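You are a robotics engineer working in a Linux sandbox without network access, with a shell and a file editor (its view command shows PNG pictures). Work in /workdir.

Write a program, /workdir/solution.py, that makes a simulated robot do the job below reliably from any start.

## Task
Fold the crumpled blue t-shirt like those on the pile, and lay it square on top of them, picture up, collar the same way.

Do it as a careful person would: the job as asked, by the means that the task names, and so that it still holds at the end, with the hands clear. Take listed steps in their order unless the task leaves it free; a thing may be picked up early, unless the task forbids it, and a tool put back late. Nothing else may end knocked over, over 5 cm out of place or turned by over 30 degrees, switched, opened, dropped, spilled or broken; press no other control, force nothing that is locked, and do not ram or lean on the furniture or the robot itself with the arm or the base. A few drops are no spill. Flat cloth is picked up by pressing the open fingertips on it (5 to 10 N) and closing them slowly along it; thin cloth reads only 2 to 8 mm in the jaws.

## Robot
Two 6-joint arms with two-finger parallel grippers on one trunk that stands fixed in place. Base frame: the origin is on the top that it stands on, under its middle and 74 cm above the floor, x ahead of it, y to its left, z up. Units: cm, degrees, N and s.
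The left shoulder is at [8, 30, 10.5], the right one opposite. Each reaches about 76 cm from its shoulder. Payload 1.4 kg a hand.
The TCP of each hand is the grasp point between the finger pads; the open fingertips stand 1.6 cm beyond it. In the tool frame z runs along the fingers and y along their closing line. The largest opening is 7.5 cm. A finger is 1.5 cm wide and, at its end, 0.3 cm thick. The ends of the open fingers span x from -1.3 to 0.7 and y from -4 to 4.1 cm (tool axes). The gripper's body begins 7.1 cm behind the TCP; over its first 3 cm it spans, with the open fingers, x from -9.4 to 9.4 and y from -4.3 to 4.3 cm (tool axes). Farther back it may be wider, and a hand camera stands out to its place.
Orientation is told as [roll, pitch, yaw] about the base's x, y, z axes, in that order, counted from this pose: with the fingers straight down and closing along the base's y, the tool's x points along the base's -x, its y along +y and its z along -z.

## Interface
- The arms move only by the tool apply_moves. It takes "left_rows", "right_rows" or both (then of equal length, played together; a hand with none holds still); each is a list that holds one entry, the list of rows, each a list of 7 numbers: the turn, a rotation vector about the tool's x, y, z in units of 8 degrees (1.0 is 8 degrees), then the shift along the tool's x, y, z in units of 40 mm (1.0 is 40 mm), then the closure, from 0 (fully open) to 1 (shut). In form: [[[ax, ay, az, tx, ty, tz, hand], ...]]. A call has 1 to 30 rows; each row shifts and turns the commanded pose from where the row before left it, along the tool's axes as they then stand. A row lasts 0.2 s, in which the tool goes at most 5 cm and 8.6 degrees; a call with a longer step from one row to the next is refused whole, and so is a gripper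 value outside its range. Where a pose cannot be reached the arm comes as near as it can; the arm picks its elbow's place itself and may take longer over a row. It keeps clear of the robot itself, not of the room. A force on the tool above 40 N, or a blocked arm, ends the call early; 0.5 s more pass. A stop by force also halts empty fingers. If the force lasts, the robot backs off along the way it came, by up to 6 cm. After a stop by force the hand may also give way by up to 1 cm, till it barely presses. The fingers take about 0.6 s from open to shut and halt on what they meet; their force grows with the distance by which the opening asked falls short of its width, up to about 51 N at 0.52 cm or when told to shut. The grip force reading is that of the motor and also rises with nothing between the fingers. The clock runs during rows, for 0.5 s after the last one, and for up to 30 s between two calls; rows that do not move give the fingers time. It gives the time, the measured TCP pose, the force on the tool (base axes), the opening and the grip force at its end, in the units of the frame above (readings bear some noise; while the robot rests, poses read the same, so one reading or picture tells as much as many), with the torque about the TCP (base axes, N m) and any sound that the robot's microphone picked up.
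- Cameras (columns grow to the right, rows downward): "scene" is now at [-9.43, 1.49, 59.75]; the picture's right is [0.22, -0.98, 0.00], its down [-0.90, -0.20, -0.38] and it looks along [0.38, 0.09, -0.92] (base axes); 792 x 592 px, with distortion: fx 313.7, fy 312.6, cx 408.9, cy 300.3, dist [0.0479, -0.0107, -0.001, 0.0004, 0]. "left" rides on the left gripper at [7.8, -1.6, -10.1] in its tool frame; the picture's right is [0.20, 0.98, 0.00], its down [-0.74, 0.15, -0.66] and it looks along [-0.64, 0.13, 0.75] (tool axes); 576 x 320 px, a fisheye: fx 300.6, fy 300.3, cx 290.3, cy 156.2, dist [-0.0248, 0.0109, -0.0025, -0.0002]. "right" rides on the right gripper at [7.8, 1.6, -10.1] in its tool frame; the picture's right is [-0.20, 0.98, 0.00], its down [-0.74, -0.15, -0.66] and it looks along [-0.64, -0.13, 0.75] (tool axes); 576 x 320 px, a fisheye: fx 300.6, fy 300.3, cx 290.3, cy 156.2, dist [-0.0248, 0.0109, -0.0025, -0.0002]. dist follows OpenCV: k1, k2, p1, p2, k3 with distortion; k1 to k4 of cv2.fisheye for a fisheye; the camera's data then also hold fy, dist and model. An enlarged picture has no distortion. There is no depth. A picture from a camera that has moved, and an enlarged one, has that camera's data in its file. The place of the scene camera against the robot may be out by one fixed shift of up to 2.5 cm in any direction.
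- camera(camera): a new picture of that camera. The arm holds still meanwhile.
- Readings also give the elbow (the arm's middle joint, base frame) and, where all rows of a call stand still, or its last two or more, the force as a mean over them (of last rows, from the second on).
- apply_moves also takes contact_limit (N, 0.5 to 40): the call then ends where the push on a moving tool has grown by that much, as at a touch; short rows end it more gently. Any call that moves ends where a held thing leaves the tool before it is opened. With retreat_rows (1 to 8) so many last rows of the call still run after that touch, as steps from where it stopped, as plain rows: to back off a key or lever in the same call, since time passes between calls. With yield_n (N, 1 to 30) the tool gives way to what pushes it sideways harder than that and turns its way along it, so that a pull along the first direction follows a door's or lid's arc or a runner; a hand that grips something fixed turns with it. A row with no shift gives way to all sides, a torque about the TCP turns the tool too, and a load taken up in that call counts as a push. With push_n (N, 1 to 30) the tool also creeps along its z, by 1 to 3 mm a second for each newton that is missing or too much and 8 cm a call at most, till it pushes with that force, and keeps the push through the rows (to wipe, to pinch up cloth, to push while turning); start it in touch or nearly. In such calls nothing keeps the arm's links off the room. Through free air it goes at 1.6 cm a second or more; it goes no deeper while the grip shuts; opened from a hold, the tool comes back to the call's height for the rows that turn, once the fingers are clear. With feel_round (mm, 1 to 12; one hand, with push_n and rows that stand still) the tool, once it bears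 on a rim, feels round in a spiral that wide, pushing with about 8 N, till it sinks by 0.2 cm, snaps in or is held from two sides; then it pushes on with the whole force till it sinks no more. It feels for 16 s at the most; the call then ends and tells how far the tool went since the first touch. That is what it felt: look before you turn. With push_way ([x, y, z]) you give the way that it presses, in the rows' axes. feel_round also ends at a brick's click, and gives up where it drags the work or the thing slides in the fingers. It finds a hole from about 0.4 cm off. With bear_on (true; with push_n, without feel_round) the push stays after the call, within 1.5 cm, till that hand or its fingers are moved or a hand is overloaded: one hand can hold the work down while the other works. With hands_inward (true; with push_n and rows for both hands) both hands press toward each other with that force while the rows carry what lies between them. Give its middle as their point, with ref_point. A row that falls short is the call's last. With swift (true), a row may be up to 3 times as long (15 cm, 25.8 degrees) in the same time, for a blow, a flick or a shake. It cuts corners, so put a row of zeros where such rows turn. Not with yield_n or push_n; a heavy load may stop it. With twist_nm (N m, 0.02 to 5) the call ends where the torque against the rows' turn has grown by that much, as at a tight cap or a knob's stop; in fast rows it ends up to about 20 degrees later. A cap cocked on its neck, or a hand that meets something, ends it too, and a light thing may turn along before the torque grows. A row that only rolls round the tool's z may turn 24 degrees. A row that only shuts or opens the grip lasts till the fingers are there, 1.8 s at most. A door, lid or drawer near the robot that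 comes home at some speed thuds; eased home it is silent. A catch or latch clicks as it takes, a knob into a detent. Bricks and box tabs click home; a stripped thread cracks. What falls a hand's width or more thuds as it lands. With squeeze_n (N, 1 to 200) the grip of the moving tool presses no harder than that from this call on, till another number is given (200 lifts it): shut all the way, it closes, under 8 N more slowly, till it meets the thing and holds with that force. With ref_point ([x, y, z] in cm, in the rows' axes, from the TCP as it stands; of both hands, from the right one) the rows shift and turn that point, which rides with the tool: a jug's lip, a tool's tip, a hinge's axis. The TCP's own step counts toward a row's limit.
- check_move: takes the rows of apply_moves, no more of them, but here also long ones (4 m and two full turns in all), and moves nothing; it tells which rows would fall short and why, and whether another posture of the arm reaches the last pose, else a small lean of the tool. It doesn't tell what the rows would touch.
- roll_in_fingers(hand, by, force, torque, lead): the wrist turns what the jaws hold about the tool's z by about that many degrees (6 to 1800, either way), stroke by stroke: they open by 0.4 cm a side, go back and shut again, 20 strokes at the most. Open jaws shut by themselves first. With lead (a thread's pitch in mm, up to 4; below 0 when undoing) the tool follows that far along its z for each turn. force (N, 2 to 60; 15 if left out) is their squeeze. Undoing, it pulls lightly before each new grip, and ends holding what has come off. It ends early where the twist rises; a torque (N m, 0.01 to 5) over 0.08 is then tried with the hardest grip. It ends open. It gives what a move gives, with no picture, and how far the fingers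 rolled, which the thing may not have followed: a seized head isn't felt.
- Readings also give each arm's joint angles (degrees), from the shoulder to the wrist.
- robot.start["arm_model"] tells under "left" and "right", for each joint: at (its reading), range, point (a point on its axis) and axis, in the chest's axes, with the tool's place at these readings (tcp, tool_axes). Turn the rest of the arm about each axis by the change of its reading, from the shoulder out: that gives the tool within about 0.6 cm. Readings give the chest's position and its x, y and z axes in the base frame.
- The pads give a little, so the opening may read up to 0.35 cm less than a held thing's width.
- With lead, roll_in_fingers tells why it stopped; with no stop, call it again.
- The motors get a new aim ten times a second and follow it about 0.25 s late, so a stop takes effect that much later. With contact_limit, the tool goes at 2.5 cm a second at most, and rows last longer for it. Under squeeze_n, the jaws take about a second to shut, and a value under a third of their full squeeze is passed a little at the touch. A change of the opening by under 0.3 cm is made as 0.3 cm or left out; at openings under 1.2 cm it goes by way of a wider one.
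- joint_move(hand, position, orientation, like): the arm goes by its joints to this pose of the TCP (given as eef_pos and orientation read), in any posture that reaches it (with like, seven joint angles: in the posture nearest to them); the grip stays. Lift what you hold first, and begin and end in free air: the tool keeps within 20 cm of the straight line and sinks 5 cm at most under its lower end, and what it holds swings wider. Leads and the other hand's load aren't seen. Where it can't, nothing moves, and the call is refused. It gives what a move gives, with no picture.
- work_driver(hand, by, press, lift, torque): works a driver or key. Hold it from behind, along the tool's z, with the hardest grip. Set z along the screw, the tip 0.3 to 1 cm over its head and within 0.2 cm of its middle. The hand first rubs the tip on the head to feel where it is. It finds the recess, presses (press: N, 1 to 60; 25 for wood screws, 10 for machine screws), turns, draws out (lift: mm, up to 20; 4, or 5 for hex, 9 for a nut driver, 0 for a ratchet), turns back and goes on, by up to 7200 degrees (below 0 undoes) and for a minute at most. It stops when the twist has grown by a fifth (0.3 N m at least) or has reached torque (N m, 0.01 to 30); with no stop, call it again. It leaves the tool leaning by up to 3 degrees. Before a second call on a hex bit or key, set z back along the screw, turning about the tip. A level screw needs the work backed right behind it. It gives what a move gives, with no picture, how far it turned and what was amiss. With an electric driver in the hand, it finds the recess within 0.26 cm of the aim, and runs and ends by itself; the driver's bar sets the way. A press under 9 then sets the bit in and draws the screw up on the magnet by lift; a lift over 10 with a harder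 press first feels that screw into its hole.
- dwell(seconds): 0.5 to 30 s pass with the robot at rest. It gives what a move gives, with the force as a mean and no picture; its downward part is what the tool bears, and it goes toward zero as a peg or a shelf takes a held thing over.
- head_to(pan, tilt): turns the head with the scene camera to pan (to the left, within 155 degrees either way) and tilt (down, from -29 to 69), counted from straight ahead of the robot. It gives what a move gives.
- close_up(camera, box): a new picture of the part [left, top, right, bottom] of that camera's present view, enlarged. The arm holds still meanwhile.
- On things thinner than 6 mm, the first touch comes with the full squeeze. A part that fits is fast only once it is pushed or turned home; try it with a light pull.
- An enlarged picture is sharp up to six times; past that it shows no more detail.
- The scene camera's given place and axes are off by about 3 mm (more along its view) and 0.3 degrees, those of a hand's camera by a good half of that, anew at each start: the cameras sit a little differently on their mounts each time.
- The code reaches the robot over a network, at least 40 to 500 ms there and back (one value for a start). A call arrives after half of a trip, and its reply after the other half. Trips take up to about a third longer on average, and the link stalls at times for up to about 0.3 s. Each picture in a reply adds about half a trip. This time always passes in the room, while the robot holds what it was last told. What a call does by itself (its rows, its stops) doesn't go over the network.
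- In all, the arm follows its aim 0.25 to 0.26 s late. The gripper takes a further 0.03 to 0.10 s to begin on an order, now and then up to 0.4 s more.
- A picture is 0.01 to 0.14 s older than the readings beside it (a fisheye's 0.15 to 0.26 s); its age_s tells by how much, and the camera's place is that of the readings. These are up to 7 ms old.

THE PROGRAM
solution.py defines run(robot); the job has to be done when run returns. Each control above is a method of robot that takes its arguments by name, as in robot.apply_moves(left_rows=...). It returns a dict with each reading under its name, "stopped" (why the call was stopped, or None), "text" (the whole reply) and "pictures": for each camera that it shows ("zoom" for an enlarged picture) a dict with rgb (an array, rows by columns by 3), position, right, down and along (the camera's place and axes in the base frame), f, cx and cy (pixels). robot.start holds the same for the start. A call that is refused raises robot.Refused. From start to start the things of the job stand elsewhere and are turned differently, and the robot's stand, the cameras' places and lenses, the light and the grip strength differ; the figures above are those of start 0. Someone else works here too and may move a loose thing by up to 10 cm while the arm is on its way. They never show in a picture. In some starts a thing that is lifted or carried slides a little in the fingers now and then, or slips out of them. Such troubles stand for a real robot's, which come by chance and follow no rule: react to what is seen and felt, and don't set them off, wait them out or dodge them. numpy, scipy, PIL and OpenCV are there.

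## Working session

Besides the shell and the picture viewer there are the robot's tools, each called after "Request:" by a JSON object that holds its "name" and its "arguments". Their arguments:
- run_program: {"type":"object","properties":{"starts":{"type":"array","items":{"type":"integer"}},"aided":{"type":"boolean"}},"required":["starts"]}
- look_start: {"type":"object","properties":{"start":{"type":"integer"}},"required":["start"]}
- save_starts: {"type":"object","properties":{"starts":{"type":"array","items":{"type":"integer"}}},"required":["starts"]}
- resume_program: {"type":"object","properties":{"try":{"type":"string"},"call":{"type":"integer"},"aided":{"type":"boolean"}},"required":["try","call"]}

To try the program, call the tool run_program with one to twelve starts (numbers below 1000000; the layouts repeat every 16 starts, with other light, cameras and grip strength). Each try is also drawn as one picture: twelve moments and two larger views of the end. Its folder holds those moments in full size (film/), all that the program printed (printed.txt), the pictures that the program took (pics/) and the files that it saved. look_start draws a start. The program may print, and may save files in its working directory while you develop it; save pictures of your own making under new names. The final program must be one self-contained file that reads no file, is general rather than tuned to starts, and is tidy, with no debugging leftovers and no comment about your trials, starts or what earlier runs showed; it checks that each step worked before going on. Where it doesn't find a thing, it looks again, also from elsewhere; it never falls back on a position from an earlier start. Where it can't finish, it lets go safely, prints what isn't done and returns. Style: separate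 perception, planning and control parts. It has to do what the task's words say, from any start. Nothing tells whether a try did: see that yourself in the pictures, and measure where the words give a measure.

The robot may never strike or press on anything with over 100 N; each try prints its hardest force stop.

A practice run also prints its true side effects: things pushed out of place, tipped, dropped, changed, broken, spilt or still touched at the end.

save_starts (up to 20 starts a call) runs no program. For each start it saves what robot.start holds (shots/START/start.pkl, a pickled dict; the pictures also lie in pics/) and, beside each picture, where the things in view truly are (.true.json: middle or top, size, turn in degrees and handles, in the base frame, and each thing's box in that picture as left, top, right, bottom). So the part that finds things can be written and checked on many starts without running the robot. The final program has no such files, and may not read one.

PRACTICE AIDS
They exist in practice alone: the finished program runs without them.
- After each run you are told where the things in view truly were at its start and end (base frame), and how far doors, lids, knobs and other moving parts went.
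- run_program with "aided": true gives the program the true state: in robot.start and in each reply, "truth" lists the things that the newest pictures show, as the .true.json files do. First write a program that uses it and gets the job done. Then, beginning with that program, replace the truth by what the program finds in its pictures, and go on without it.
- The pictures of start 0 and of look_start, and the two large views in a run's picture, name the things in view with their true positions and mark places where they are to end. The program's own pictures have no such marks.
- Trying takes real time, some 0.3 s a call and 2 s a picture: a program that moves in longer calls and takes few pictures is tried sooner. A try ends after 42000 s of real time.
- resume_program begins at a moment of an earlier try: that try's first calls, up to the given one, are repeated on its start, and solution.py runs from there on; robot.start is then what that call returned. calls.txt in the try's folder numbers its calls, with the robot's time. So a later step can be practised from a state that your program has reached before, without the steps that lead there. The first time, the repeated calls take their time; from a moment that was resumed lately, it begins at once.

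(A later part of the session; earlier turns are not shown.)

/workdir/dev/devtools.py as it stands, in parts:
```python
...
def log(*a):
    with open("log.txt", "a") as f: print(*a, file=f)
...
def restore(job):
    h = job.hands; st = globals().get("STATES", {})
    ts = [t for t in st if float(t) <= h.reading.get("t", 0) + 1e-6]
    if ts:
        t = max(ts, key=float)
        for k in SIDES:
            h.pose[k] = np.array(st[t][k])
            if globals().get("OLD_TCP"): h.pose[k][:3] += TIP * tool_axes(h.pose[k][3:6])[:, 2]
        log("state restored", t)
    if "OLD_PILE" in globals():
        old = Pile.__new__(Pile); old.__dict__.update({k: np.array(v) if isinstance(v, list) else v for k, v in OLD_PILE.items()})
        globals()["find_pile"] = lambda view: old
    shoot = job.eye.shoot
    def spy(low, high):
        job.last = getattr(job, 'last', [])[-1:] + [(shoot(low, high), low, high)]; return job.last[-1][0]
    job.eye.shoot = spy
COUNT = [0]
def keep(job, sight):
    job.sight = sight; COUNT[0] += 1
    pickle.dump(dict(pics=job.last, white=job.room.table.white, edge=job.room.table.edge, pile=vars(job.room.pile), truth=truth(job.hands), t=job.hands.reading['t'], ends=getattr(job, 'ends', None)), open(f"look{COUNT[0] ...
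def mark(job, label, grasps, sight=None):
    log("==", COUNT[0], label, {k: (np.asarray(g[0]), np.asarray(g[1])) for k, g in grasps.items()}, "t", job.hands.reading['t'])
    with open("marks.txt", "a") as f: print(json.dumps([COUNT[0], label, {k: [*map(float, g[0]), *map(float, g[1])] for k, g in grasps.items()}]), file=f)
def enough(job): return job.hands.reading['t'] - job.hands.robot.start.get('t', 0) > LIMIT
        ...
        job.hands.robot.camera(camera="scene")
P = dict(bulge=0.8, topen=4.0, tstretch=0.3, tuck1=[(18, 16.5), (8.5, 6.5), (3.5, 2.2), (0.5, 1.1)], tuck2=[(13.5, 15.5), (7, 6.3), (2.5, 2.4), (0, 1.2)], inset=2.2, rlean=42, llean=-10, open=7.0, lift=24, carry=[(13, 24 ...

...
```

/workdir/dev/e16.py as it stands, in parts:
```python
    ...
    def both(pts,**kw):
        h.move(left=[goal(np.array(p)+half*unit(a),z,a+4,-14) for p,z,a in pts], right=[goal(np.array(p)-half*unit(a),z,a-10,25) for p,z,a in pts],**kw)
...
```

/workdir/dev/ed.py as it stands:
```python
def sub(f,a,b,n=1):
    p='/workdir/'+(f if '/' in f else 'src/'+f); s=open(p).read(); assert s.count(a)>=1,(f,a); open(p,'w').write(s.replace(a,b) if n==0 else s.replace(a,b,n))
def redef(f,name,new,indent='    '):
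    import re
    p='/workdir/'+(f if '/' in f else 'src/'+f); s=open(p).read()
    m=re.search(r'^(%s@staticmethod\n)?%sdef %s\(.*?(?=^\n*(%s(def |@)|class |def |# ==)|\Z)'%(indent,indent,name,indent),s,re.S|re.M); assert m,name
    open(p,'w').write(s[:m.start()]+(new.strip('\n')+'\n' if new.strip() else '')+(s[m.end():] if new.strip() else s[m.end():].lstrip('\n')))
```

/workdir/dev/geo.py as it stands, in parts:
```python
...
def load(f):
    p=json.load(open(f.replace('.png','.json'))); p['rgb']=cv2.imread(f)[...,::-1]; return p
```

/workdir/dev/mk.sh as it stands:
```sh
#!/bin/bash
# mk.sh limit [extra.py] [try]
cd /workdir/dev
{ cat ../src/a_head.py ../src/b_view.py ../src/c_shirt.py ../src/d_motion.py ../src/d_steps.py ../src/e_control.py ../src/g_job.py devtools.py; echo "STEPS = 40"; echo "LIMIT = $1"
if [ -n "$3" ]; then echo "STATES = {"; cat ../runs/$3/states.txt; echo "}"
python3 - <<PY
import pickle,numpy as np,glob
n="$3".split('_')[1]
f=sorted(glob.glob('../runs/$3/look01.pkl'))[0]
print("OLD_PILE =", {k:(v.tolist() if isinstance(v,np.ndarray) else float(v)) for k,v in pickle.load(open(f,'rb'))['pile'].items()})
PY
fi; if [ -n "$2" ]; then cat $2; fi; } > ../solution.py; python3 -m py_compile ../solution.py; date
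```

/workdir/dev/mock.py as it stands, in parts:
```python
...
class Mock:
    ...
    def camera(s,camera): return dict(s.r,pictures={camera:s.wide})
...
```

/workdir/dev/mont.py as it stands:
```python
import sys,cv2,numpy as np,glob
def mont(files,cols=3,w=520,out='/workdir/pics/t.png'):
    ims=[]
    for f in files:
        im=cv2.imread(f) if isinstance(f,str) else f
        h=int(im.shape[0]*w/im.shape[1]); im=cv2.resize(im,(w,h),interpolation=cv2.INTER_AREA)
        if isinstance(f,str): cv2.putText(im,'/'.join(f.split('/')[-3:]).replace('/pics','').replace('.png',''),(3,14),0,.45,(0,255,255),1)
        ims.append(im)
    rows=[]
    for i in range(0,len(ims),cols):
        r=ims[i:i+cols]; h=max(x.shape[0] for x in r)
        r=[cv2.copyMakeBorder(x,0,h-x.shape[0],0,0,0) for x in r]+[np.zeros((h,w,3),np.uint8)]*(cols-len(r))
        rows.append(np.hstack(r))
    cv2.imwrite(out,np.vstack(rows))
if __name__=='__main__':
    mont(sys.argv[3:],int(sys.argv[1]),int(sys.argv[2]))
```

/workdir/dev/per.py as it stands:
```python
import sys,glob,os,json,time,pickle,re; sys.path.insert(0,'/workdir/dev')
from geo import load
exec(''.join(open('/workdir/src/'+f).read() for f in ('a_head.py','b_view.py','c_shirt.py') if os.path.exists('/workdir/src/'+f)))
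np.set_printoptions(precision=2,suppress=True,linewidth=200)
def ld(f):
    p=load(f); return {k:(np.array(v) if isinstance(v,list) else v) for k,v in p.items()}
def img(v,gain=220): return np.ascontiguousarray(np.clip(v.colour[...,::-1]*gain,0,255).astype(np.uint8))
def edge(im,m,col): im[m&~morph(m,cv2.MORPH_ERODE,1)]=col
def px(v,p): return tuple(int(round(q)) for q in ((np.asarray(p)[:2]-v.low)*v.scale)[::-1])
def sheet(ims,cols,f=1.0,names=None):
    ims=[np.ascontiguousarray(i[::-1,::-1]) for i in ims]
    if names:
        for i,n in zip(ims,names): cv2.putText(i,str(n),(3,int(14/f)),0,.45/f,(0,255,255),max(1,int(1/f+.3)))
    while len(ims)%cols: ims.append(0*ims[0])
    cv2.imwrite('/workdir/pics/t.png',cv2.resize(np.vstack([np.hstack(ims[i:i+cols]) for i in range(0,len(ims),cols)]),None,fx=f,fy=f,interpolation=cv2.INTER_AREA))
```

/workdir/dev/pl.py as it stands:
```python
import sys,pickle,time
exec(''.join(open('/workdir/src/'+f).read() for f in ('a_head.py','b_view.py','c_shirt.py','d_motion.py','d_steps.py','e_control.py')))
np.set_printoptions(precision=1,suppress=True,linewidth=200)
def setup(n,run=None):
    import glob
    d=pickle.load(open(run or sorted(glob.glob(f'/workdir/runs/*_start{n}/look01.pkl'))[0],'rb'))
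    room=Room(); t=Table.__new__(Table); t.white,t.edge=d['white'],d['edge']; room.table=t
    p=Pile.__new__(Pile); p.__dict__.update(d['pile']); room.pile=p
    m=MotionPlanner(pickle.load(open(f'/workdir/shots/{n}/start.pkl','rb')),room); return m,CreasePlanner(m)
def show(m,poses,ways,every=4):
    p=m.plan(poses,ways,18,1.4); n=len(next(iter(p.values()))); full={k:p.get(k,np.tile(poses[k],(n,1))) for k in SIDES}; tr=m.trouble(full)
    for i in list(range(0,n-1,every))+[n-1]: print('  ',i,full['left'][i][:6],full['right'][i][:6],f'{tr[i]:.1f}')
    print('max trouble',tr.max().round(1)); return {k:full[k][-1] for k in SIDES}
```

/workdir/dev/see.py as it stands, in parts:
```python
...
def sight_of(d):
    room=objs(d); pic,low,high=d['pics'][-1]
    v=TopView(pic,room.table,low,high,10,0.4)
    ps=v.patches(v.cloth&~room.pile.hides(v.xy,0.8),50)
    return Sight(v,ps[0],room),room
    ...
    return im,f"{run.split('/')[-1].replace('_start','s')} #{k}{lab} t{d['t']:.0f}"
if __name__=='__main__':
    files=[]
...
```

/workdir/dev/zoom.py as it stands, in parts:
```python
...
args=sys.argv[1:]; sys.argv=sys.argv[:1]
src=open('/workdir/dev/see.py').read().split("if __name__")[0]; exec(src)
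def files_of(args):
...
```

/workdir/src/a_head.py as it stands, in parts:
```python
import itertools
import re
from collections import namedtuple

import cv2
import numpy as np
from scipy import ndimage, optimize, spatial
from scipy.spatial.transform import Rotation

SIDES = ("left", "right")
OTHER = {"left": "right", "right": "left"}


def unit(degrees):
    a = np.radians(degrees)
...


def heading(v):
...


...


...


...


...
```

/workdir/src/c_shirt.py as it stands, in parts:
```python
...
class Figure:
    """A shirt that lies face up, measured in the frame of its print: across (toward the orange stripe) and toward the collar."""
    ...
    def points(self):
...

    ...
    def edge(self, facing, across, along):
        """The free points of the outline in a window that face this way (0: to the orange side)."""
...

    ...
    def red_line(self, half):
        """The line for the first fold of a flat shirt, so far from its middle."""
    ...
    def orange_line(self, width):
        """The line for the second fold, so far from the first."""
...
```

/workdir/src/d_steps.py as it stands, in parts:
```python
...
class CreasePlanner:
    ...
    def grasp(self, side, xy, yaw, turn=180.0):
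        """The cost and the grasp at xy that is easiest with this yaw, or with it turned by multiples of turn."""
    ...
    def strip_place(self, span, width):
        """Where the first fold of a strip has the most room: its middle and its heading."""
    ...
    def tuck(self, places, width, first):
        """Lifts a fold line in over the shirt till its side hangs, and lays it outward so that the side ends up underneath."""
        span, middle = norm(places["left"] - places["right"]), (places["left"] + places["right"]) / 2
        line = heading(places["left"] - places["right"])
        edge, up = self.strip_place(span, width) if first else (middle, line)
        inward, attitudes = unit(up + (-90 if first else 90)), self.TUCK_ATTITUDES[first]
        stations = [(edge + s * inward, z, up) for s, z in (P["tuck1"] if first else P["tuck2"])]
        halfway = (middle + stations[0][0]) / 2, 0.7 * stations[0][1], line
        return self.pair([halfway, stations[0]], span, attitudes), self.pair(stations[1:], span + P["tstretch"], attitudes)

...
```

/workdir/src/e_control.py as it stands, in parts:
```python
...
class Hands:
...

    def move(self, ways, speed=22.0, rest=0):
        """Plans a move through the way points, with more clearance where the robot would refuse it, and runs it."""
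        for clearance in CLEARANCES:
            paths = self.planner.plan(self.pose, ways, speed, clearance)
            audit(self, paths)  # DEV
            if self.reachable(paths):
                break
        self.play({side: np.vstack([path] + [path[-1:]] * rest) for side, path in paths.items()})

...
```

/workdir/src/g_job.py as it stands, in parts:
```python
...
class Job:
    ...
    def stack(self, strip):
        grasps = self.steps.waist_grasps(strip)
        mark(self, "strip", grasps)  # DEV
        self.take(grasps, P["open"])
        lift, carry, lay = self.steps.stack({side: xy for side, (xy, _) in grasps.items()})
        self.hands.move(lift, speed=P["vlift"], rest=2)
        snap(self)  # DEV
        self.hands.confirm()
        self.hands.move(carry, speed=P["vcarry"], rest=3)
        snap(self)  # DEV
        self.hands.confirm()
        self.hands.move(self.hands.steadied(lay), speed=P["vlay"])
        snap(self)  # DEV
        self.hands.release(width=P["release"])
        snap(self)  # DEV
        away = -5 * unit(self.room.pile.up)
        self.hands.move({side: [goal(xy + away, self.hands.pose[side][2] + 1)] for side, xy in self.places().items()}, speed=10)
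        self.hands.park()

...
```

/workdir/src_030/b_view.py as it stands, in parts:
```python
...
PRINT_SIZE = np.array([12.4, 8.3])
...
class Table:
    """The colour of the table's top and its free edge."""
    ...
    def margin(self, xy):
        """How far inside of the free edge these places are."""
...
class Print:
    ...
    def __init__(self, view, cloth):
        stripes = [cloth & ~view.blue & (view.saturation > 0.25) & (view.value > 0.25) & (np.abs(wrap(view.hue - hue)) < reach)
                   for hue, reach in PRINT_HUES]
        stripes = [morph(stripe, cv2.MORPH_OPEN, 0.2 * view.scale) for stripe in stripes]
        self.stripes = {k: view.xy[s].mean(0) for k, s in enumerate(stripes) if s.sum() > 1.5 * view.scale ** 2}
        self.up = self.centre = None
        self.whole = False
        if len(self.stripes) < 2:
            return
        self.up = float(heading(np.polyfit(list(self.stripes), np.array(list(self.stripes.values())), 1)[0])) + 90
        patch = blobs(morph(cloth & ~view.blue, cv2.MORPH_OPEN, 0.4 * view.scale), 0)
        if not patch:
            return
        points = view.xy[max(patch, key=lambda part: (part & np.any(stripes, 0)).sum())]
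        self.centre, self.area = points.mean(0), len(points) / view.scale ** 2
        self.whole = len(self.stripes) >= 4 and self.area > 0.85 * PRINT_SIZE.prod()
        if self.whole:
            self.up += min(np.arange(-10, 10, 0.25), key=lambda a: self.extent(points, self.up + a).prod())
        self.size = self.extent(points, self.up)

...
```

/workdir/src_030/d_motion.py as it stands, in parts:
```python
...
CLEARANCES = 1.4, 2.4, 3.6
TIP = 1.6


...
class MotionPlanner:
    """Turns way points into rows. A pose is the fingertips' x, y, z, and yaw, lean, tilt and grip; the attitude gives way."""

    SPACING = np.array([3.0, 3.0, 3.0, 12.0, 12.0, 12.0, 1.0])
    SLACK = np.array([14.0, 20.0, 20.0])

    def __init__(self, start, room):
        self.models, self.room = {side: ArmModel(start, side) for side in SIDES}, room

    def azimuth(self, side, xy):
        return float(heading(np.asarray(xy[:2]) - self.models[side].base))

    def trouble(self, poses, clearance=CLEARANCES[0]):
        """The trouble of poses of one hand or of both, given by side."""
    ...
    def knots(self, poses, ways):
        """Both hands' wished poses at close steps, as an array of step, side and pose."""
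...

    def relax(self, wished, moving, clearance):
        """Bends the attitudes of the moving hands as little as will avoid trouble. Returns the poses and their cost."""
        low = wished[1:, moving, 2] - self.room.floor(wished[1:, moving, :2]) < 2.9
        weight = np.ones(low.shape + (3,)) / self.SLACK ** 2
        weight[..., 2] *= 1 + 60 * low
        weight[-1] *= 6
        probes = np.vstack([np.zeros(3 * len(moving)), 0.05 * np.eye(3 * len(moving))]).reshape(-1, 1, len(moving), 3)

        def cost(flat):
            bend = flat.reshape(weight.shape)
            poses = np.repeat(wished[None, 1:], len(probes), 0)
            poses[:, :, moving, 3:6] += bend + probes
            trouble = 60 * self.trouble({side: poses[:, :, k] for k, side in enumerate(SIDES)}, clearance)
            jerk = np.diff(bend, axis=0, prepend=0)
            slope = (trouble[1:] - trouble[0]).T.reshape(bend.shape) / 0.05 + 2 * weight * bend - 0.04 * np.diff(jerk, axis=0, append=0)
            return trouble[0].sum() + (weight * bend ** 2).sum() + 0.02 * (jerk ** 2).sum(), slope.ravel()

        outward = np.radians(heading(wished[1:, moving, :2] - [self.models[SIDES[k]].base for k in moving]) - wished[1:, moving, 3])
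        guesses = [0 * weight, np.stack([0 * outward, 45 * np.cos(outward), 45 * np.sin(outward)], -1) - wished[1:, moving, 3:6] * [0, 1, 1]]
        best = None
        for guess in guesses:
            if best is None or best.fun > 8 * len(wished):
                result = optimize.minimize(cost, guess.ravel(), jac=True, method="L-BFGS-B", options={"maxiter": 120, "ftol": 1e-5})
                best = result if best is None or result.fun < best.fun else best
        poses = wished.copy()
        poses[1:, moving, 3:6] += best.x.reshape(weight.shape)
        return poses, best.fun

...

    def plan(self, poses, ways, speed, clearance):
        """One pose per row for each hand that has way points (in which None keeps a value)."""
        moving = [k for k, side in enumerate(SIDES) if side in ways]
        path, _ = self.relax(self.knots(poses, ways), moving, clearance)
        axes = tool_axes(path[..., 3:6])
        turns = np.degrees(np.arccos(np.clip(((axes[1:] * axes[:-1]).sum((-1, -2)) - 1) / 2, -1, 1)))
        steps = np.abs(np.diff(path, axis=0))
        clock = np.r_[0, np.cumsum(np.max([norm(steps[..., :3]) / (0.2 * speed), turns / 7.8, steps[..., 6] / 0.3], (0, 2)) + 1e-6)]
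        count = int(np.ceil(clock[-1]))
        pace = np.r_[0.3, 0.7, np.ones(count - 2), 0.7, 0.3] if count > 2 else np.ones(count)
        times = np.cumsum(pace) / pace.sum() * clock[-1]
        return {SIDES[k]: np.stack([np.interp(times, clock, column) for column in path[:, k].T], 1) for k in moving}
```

View /workdir/pics/t.png

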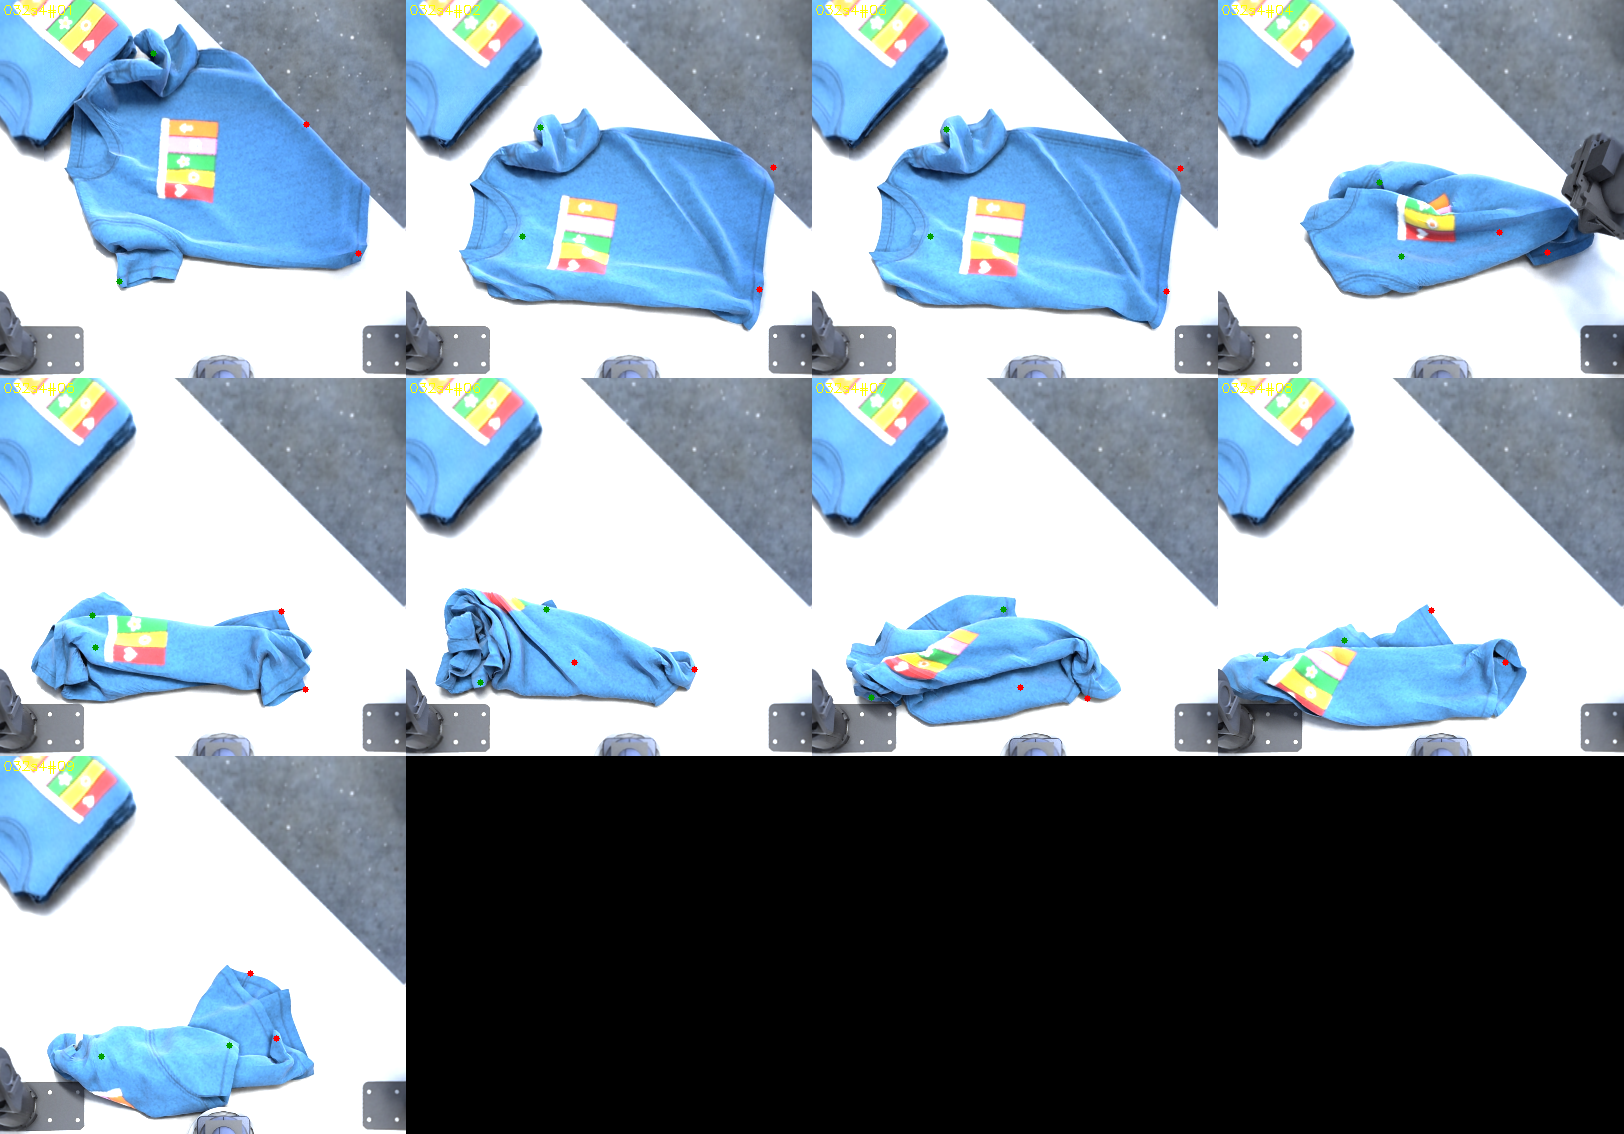

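```bash
cd /workdir; cat > /tmp/t.py <<'EOF'
import sys; sys.argv=sys.argv[:1]
exec(open('/workdir/dev/see.py').read().split("if __name__")[0])
for k in (1,2):
    d=pickle.load(open(f'/workdir/runs/032_start4/look0{k}.pkl','rb')); s,room=sight_of(d); p=s.print
    print(p.whole,p.stripes.keys(),p.area,p.size,p.up,p.centre)
    f=Figure(s); print(f.near,f.far,f.up,len(f.edge(180,(-12.5,-6),(-24,10))),f.points()[:,0].min())
    print(f.edge(180,(-20,-4),(-26,12))[::8].T)
    print(f.edge(-90,(-16,16),(-32,-18))[::8].T)
    print(f.red_line(7.9),f.orange_line(16.6))
EOF
python3 /tmp/t.py
```

```text
True dict_keys([0, 1, 2, 3, 4]) 95.99 [11.6   8.26] 87.51489227977817 [33.1  5.1]
None None 87.51489227977817 0 -18.62928844099269
[[-18.63 -18.12 -17.37 -17.03 -13.58 -13.81 -14.02 -14.21 -14.38 -14.6  -14.7  -14.71 -14.72 -14.64 -14.55 -14.56 -13.92 -12.84 -13.89]
 [  8.3    6.38   4.52   2.56  -0.14  -2.12  -4.1   -6.09  -8.07 -10.06 -12.04 -14.04 -16.03 -18.03 -20.03 -22.02 -23.9   11.47   9.79]]
[[-13.42 -11.64  -9.68  -7.69]
 [-25.05 -25.92 -26.03 -26.05]]
(array([ 24.83, -18.18]), array([25.78, 18.42])) None
False dict_keys([0, 1, 2, 3, 4]) 86.89 [10.64  8.17] 79.21727071731586 [22.27  6.54]
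-9.322294894258386 None 85.5366007833691 138 -11.42811277239258
[[-11.43  -9.74  -9.78  -9.91  -9.56  -9.41  -9.25  -9.36  -9.34  -9.18  -9.16  -9.28  -9.32  -9.16  -9.11  -9.06  -9.44 -10.31 -10.77]
 [-24.61  10.63   8.64   6.65   4.69   2.7    0.71  -1.28  -3.28  -5.27  -7.26  -9.25 -11.24 -13.24 -15.23 -17.22 -19.16 -20.96 -22.9 ]]
[[-11.12  -9.3   -7.31  -5.33  -3.37  -1.38   0.61   2.6    4.59]
 [-24.99 -25.75 -25.89 -26.13 -25.92 -25.93 -25.97 -26.06 -26.25]]
None None
```

```bash
cd /workdir; cat > /tmp/e.py <<'EOF'
exec(open('/workdir/dev/ed.py').read())
sub('b_view.py','self.area > 0.85 * PRINT_SIZE.prod()','self.area > 0.76 * PRINT_SIZE.prod()')
sub('d_steps.py','''        stations = [(edge + s * inward, z, up) for s, z in (P["tuck1"] if first else P["tuck2"])]
        halfway = (middle + stations[0][0]) / 2, 0.7 * stations[0][1], line
''','''        stations = [(edge + s * inward, z, up) for s, z in (P["tuck1"] if first else P["tuck2"])]
        halfway = 0.6 * middle + 0.4 * stations[0][0], 0.6 * stations[0][1], line
''')
sub('dev/devtools.py','''    with open("marks.txt"''','''    if label in P.get("stop", ()): raise Done()
    with open("marks.txt"''')
sub('dev/devtools.py','COUNT = [0]','''COUNT = [0]
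class Done(Exception): pass
run0 = run
def run(robot):
    try: run0(robot)
    except Done: pass''')
sub('e_control.py','''    def move(self, ways, speed=22.0, rest=0):''','''    def move(self, ways, speed=22.0, rest=0, slack=SLACK):''')
sub('e_control.py','self.planner.plan(self.pose, ways, speed, clearance)','self.planner.plan(self.pose, ways, speed, clearance, slack)')
sub('d_motion.py','''    SLACK = np.array([14.0, 20.0, 20.0])
''','')
sub('d_motion.py','TIP = 1.6\n','SLACK = 14.0, 20.0, 20.0\nTIP = 1.6\n')
sub('d_motion.py','def relax(self, wished, moving, clearance):','def relax(self, wished, moving, clearance, slack=SLACK):')
sub('d_motion.py','/ self.SLACK ** 2','/ np.square(slack)')
sub('d_motion.py','def plan(self, poses, ways, speed, clearance):','def plan(self, poses, ways, speed, clearance, slack=SLACK):')
sub('d_motion.py','self.relax(self.knots(poses, ways), moving, clearance)','self.relax(self.knots(poses, ways), moving, clearance, slack)')
sub('g_job.py','speed=P["vlift"], rest=2','speed=P["vlift"], rest=2, slack=P["slack"]')
sub('g_job.py','speed=P["vcarry"], rest=3','speed=P["vcarry"], rest=3, slack=P["slack"]')
sub('g_job.py','speed=P["vlay"]','speed=P["vlay"], slack=P["slack"]')
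sub('dev/devtools.py','P = dict(bulge','P = dict(slack=(14, 11, 24), bulge')
EOF
python3 /tmp/e.py; cat > dev/x.py <<'EOF'
P.update(snap=1, stop=("loose", "hem", "apex"), tstretch=0.8, bulge=1.1,
  tuck1=[(30, 33), (25, 21.5), (8.5, 4.5), (5, 2.0), (0.5, 1.2)], tuck2=[(14, 15.5), (6.5, 4.6), (3, 2.0), (-1.5, 1.2)],
  lift=22, carry=[(12, 22)], lay=[(11.5, 20), (8.5, 16.5), (-6, 4.0), (-8.8, 2.8)])
def snap(job):
    job.hands.robot.camera(camera="right"); job.hands.robot.camera(camera="left")
EOF
bash dev/mk.sh 200 x.py 030_start4
```

```text
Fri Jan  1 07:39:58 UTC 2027
```

Request:
{"name": "resume_program", "arguments": {"try": "030_start4", "call": 46, "aided": true}}

```text
start 4: the program ran to its end; ended at 109 s after 25 calls; force stops 0; side effects: none; picture: runs/033_start4/film.png
truly, at the start (base frame, cm): blue t-shirt middle [17.6, -1.0, 2.4], its own corners (two of the hem, then the upper outer ends) [[16.1, -3.6, 0.1], [18.5, -2.9, 0.1], [19.4, 4.2, 0.1], [22.3, -7.8, 0.7]], the middle of its top edge [13.3, 3.2, 1.0], 24% lying open; folded blue t-shirt middle [46.2, 25.2, 3.1], turned 46.0 degrees; folded blue t-shirt middle [46.9, 25.7, 1.0], turned 44.0 degrees
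truly, at the end (base frame, cm): blue t-shirt middle [24.4, 2.5, 0.7], its own corners (two of the hem, then the upper outer ends) [[15.1, -18.7, 1.2], [31.6, -20.6, -1.5], [45.5, 8.8, 0.3], [24.5, 15.4, 0.3]], the middle of its top edge [24.5, 22.5, 0.2], 72% lying open; folded blue t-shirt middle [46.2, 25.2, 3.1], turned 46.0 degrees; folded blue t-shirt middle [46.9, 25.7, 1.0], turned 44.0 degrees
```

```bash
cd /workdir; cat > dev/lg.sh <<'EOF'
#!/bin/bash
grep -E "^\[|H\[|strip|^==|SETBACK|RESULT|audit|CHECK|TEXT" /workdir/runs/$1/log.txt | sed -E 's/w=[0-9]+ //; s/ +/ /g; s/e\[[^]]*\]//g; s/np.float64//g; s/array//g' | cut -c1-${2:-150}
EOF
bash dev/lg.sh 033_start4 | tail -14; python3 dev/zoom.py 2 10 2 -26 56 32 033_start4; cp pics/t.png pics/a.png; python3 dev/mont.py 2 580 runs/033_start4/pics/*_{right,left}.png; python3 -c "
import cv2,numpy as np
a=cv2.imread('pics/a.png');b=cv2.imread('pics/t.png');cv2.imwrite('pics/t.png',np.vstack([a,b]))"; sed -i 's/032_start4/033_start4/' /tmp/t.py; python3 /tmp/t.py | tail -9
```

```text
== 1 tuck {'right': (([ 25.1, -18.2]), ([78.5, 0. , 0. ])), 'left': (([26.1, 18.5]), ([-108.5, 0. , 0. ]))} t 82.3
[press_and_close>move] t=89.0 | l [26.2 18.2 2.9]  a[-108 0 0] F2.1 w4.08 | r [ 25.1 -17.9 2.9]  a[79 0 0] F1.5 w3.96 
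 H[[19.7,-19.3,0.7],[38.2,-11.9,-13.1]] S[[48.3,10.0,4.3],[15.7,14.9,1.3]] N[35.9,21.7,0.7] open 0.72 top 5.5
[pinch>press_and_close] t=91.7 | l [26.1 18.5 0.2]  a[-108 0 0] F8.8 w0.32 | r [ 25.1 -18.2 0.2]  a[79 0 0] F10.2 w0.32 
 H[[20.8,-19.8,0.3],[37.8,-13.3,-12.2]] S[[48.1,9.9,4.2],[15.7,15.1,1.3]] N[35.1,21.5,0.8] open 0.7 top 5.5
[tuck>move] t=96.7 | l [44.6 17.1 32.7]  a[-115 -3 36] F-3.0 w0.32 | r [ 40.9 -19.2 32.7]  a[ 75 6 -41] F1.1 w0.32 
 H[[39.4,-21.2,28.3],[41.3,-21.0,12.7]] S[[46.9,9.6,2.5],[41.8,13.4,20.9]] N[49.1,17.6,26.8] open 0.18 top 35.1
[tuck>move] t=102.9 | l [15.9 20.1 1.4]  a[-111 -6 8] F1.3 w0.32 | r [ 12.1 -16.5 1.4]  a[ 72 -5 -20] F-0.1 w0.32 
 H[[14.4,-18.5,0.7],[31.6,-20.6,-1.3]] S[[45.5,8.8,0.3],[24.5,15.5,0.3]] N[24.5,22.5,0.2] open 0.71 top 3.2
[let_go>release] t=104.2 | l [15.6 20.8 1.4]  a[-111 -6 8] F-1.5 w3.52 | r [ 11.9 -16.5 1.4]  a[ 72 -5 -20] F-1.1 w3.52 
 H[[15.2,-18.7,1.3],[31.7,-20.6,-1.4]] S[[45.5,8.8,0.3],[24.5,15.4,0.3]] N[24.5,22.5,0.2] open 0.72 top 2.9
[park>move] t=108.8 | l [25.1 28.9 20.2]  a[ 0 20 0] F-1.2 w3.82 | r [ 25. -29.1 20.3]  a[ 0 20 0] F-1.9 w3.82 
 H[[15.1,-18.7,1.2],[31.6,-20.6,-1.5]] S[[45.5,8.8,0.3],[24.5,15.4,0.3]] N[24.5,22.5,0.2] open 0.72 top 2.9
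== 2 loose {'right': (([ 18.6, -16.7]), ([86.6, 0. , 0. ]))} t 108.8
 [-25.05 -25.92 -26.03 -26.05]]
(array([ 24.83, -18.18]), array([25.78, 18.42])) None
True dict_keys([0, 1, 2, 3, 4]) 92.11 [10.93  8.42] 78.66652176914329 [22.26  6.53]
-8.952044851150298 None 85.91775803054662 137 -9.533374399723959
[[ -9.45  -9.01  -9.1   -9.09  -9.02  -8.87  -8.83  -8.8   -8.86  -9.    -9.06  -8.92  -8.88  -8.84  -8.89  -8.95  -9.01  -9.16  -9.13]
 [-25.16  10.64   8.65   6.66   4.66   2.67   0.68  -1.32  -3.31  -5.3   -7.29  -9.28 -11.27 -13.27 -15.26 -17.25 -19.24 -21.22 -23.22]]
[[ -9.01  -7.11  -5.12  -3.2   -1.21   0.78   2.77   4.76]
 [-25.76 -26.28 -26.36 -25.92 -26.08 -26.19 -26.32 -26.52]]
None (array([ 28.17, -18.08]), array([30.88, 19.85]))
```

View /workdir/pics/t.png

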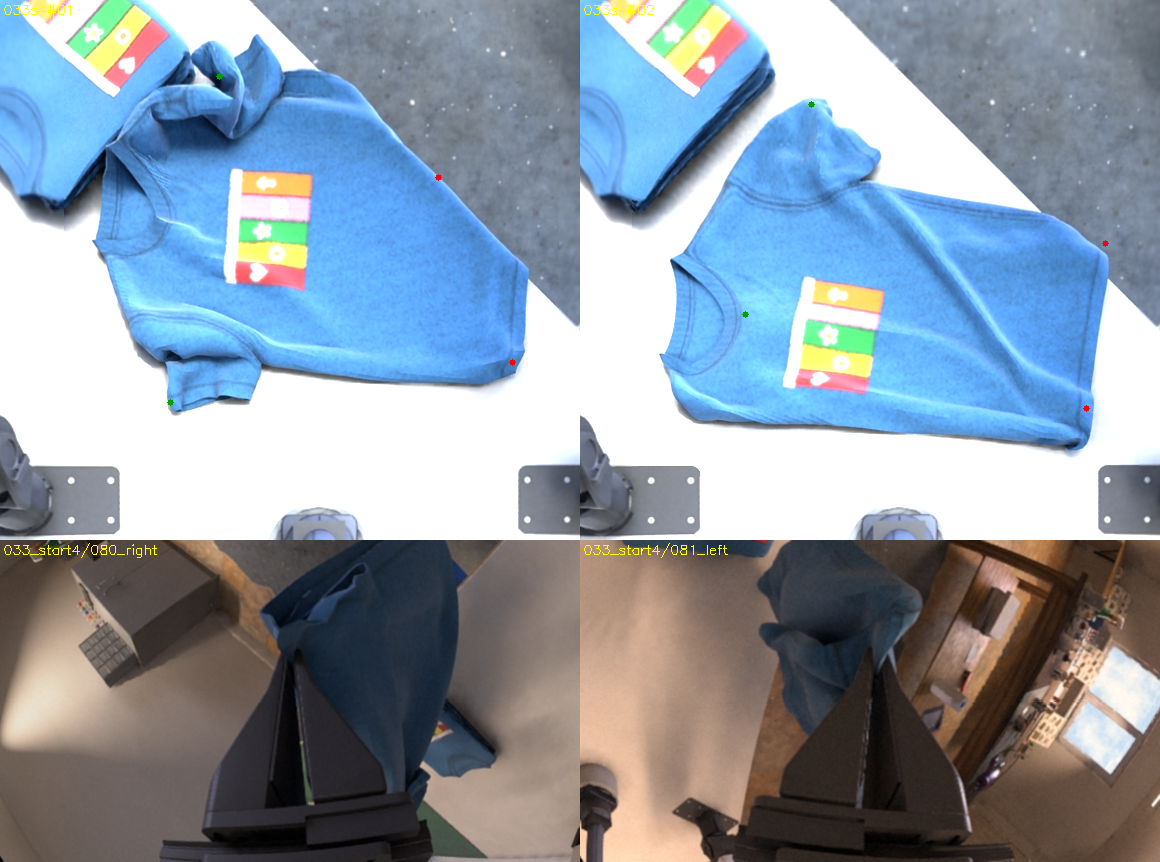

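```bash
cd /workdir; cat > /tmp/t.py <<'EOF'
exec(open('/workdir/dev/pl.py').read())
import glob
for f in ['/workdir/runs/030_start4/look01.pkl','/workdir/runs/033_start4/look02.pkl']:
    m,st=setup(4,f); print(m.room.table.edge, m.room.table.margin(np.array([28.2,-18.1])), st.strip_place(36.4,17.4))
    print(st.grasp('right',np.array([28.2,-18.1]),101,360),st.grasp('left',np.array([30.9,19.9]),-94,360))
EOF
python3 /tmp/t.py
```

```text
[  0.7  -0.7 -35.2] 2.439518395093586 (array([16.1,  3.6]), 87)
(np.float64(0.372085554159255), (array([ 28.2, -18.1]), array([101.,   0.,   0.]))) (np.float64(0.3590973672320476), (array([30.9, 19.9]), array([-94.,   0.,   0.])))
[  1.   -0.3 -31.6] -0.35955473663146975 (array([13.2,  2. ]), 84)
(np.float64(8.545480821418673), (array([ 28.2, -18.1]), array([101.,   0.,   0.]))) (np.float64(0.3590973672320476), (array([30.9, 19.9]), array([-94.,   0.,   0.])))
```

```bash
cd /workdir; python3 - <<'EOF'
exec(open('/workdir/dev/ed.py').read())
sub('dev/mk.sh','''PY
fi''','''print("OLD_EDGE =", pickle.load(open(f,'rb'))['edge'].tolist())
PY
fi''')
sub('dev/devtools.py','''        globals()["find_pile"] = lambda view: old
''','''        globals()["find_pile"] = lambda view: old
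        init = Table.__init__
        def patched(self, picture): init(self, picture); self.edge = np.array(OLD_EDGE)
        Table.__init__ = patched
''')
EOF
bash dev/mk.sh 200 x.py 030_start4
```

```text
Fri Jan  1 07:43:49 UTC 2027
```

Request:
{"name": "resume_program", "arguments": {"try": "030_start4", "call": 46, "aided": true}}

```text
start 4: the program ran to its end; ended at 175 s after 79 calls; force stops 0; side effects: none; picture: runs/034_start4/film.png
truly, at the start (base frame, cm): blue t-shirt middle [17.6, -1.0, 2.4], its own corners (two of the hem, then the upper outer ends) [[16.1, -3.6, 0.1], [18.5, -2.9, 0.1], [19.4, 4.2, 0.1], [22.3, -7.8, 0.7]], the middle of its top edge [13.3, 3.2, 1.0], 24% lying open; folded blue t-shirt middle [46.2, 25.2, 3.1], turned 46.0 degrees; folded blue t-shirt middle [46.9, 25.7, 1.0], turned 44.0 degrees
truly, at the end (base frame, cm): blue t-shirt middle [47.2, 24.5, 5.6], its own corners (two of the hem, then the upper outer ends) [[36.6, 25.6, 4.3], [49.3, 36.7, 4.3], [42.6, 29.7, 4.6], [41.4, 28.0, 4.6]], the middle of its top edge [39.2, 34.1, 4.2], 32% lying open; folded blue t-shirt middle [47.4, 25.4, 3.1], turned 45.0 degrees; folded blue t-shirt middle [47.1, 25.8, 1.0], turned 43.0 degrees
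```

```bash
cd /workdir; cat > dev/both.sh <<'EOF'
#!/bin/bash
# both.sh run looks : top views + result views
cd /workdir
python3 dev/zoom.py 3 10 6 -26 50 32 $1:$2; cp pics/t.png pics/a.png
python3 dev/mont.py 4 435 $(ls runs/$1/pics/*zoom.png | tail -1) $(ls runs/$1/pics/*_{right,left}.png | sort | tail -${3:-3})
python3 -c "
import cv2,numpy as np
a=cv2.imread('pics/a.png');b=cv2.imread('pics/t.png');cv2.imwrite('pics/t.png',np.vstack([a,b]))"
EOF
bash dev/lg.sh 034_start4 170 | tail -n +9 | grep -v "^.park\|^.let_go"| head -40; bash dev/both.sh 034_start4 2,3 11
```

```text
 H[[19.7,-19.3,0.7],[38.2,-11.9,-13.1]] S[[48.3,10.0,4.3],[15.7,14.9,1.3]] N[35.9,21.7,0.7] open 0.72 top 5.5
[pinch>press_and_close] t=91.9 | l [26.1 18.5 0.2]  a[-108 0 0] F8.2 w0.32 | r [ 25.1 -18.2 0.2]  a[79 0 0] F9.1 w0.32 
 H[[21.0,-20.0,0.4],[37.3,-13.6,-11.8]] S[[48.0,9.9,4.1],[15.7,15.1,1.2]] N[35.1,21.5,0.8] open 0.7 top 5.5
[tuck>move] t=97.0 | l [46.7 20.2 32.6]  a[-114 -7 35] F-3.0 w0.32 | r [ 44.8 -16. 32.7]  a[ 79 8 -41] F-2.7 w0.3 
 H[[44.1,-17.9,27.9],[43.8,-18.1,13.0]] S[[46.2,12.8,2.9],[44.0,16.3,20.7]] N[51.0,20.4,26.9] open 0.19 top 35.1
[tuck>move] t=103.5 | l [18. 22. 1.3]  a[-106 -8 8] F0.7 w0.32 | r [ 15.9 -14.5 1.4]  a[ 76 -3 -20] F0.2 w0.3 
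 H[[19.6,-16.5,1.5],[35.1,-18.1,-1.6]] S[[46.0,13.3,1.4],[25.4,18.3,0.7]] N[26.4,24.8,0.2] open 0.68 top 4.6
 H[[19.9,-16.7,1.2],[35.1,-18.0,-1.8]] S[[46.0,13.3,1.4],[25.6,18.3,0.8]] N[26.6,24.9,0.2] open 0.69 top 4.6
 H[[19.9,-16.7,1.2],[35.1,-18.0,-1.8]] S[[46.0,13.3,1.4],[25.6,18.3,0.8]] N[26.6,24.9,0.2] open 0.69 top 4.6
== 2 tuck {'right': (([ 32.2, -15.6]), ([103.9, 0. , 0. ])), 'left': (([32.9, 22.3]), ([-91.1, 0. , 0. ]))} t 109.3
[press_and_close>move] t=113.9 | l [33.1 22.1 2.8]  a[-91 0 0] F1.1 w4.12 | r [ 32.1 -15.3 2.9]  a[104 0 0] F1.5 w4.1 
 H[[19.9,-16.7,1.2],[35.1,-18.0,-1.8]] S[[46.0,13.3,1.4],[25.6,18.3,0.8]] N[26.6,24.9,0.2] open 0.69 top 4.6
[pinch>press_and_close] t=116.6 | l [32.7 22.4 0.1]  a[-91 0 0] F9.3 w0.32 | r [ 32.2 -15.6 0.2]  a[104 0 0] F6.5 w0.2 
 H[[21.1,-16.9,0.6],[34.5,-18.0,-1.4]] S[[46.1,13.1,1.4],[26.8,18.1,0.6]] N[28.1,24.7,0.2] open 0.67 top 3.4
[tuck>move] t=119.8 | l [18.9 22.3 15.6]  a[-89 9 7] F0.2 w0.32 | r [ 18.5 -15. 15.3]  a[103 5 -2] F1.2 w0.2 
 H[[21.5,-16.7,0.4],[20.0,-17.4,12.7]] S[[25.0,13.6,1.8],[26.6,18.2,0.7]] N[16.9,23.9,11.4] open 0.25 top 17.3
[tuck>move] t=123.5 | l [34.2 22.4 1.1]  a[-91 0 -10] F-0.2 w0.32 | r [ 33.6 -15.7 1.3]  a[104 0 10] F-0.3 w0.2 
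 H[[21.5,-16.7,0.4],[31.8,-18.2,0.8]] S[[25.2,14.0,0.7],[27.6,18.1,0.3]] N[29.8,24.4,0.2] open 0.52 top 3.3
 H[[21.5,-16.7,0.4],[31.7,-18.4,0.2]] S[[25.2,14.0,0.7],[27.6,18.1,0.3]] N[29.5,24.6,0.2] open 0.52 top 3.3
 H[[21.5,-16.7,0.4],[31.7,-18.4,0.2]] S[[25.2,14.0,0.7],[27.6,18.1,0.3]] N[29.5,24.6,0.2] open 0.52 top 3.3
 strip [-10.2 7.8 -26.7 16.8 1.7]
== 3 strip {'right': (([18.9, 2.8]), ([-2.8, 42. , 0. ])), 'left': (([32.4, 2.2]), ([ -2.8, -10. , 0. ]))} t 129.6
[press_and_close>move] t=134.2 | l [32.7 2.1 2.9]  a[-3 -9 0] F0.2 w7.1 | r [19.1 2.8 3.1]  a[-8 40 0] F1.0 w7.1 
 H[[21.5,-16.7,0.4],[31.7,-18.4,0.2]] S[[25.2,14.0,0.7],[27.6,18.1,0.3]] N[29.5,24.6,0.2] open 0.52 top 3.3
[pinch>press_and_close] t=136.9 | l [32.3 2.5 0.5]  a[ -3 -10 0] F6.5 w0.44 | r [19.7 3.6 1.1]  a[-8 40 0] F7.9 w0.64 
 H[[20.5,-13.1,0.4],[32.5,-14.8,0.2]] S[[25.3,12.7,0.7],[27.9,16.9,0.3]] N[29.6,22.4,0.2] open 0.47 top 3.9
[stack>move] t=140.2 | l [32.5 2.3 21. ]  a[ 6 -3 -28] F-2.6 w0.38 | r [18.9 3. 21.2]  a[ 5 45 2] F-1.3 w0.62 
 H[[19.5,3.1,2.9],[32.6,-1.2,3.1]] S[[24.3,3.6,6.4],[24.3,2.2,6.1]] N[26.2,7.4,1.1] open 0.14 top 23.6
[stack>move] t=145.3 | l [42.1 38.3 25.9]  a[ 58 0 -39] F-0.6 w0.36 | r [32.6 27.4 26.5]  a[53 62 17] F-0.1 w0.6 
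 H[[34.5,29.8,8.0],[44.3,37.5,8.4]] S[[36.4,33.5,11.0],[38.0,32.2,12.1]] N[32.9,35.2,6.5] open 0.13 top 28.9
[stack>move] t=150.0 | l [58. 25.1 8.1]  a[ 53 -4 -20] F-1.5 w0.36 | r [47.6 14.9 6.6]  a[48 42 0] F2.2 w0.6 
 H[[36.5,25.7,4.4],[49.3,36.7,4.3]] S[[42.6,29.8,4.6],[41.4,28.0,4.6]] N[39.3,34.3,4.1] open 0.29 top 10.8
[stack>release] t=152.7 | l [57.9 25. 7.8]  a[ 53 -4 -20] F0.3 w2.96 | r [47.8 14.6 6.4]  a[48 42 0] F-0.1 w3.0 
 H[[36.5,25.7,4.3],[49.3,36.7,4.3]] S[[42.5,29.8,4.5],[41.4,28.0,4.5]] N[39.1,34.3,4.0] open 0.31 top 9.1
[stack>move] t=154.7 | l [61.6 21.6 8.8]  a[ 56 0 -26] F-0.8 w2.96 | r [51.5 10.8 7.2]  a[49 43 -1] F0.8 w3.0 
 H[[36.6,25.6,4.3],[49.3,36.7,4.3]] S[[42.6,29.7,4.6],[41.4,28.0,4.6]] N[39.2,34.1,4.2] open 0.32 top 8.4
 H[[36.6,25.6,4.3],[49.3,36.7,4.3]] S[[42.6,29.7,4.6],[41.4,28.0,4.6]] N[39.2,34.1,4.2] open 0.32 top 8.3
== 4 done {} t 158.5
RESULT corners [[9.649353216310399, 9.399154288805333], [-10.581602437910751, 8.380118805155618], [-8.695509545302718, -10.125087316378222], [9.969424467482298, -10.65446
[inspect>move] t=162.2 | l [25.9 29.1 20.5]  a[ 0 20 0] F1.3 w3.96 | r [36.4 7.6 9.4]  a[48 35 0] F0.3 w7.4 
```

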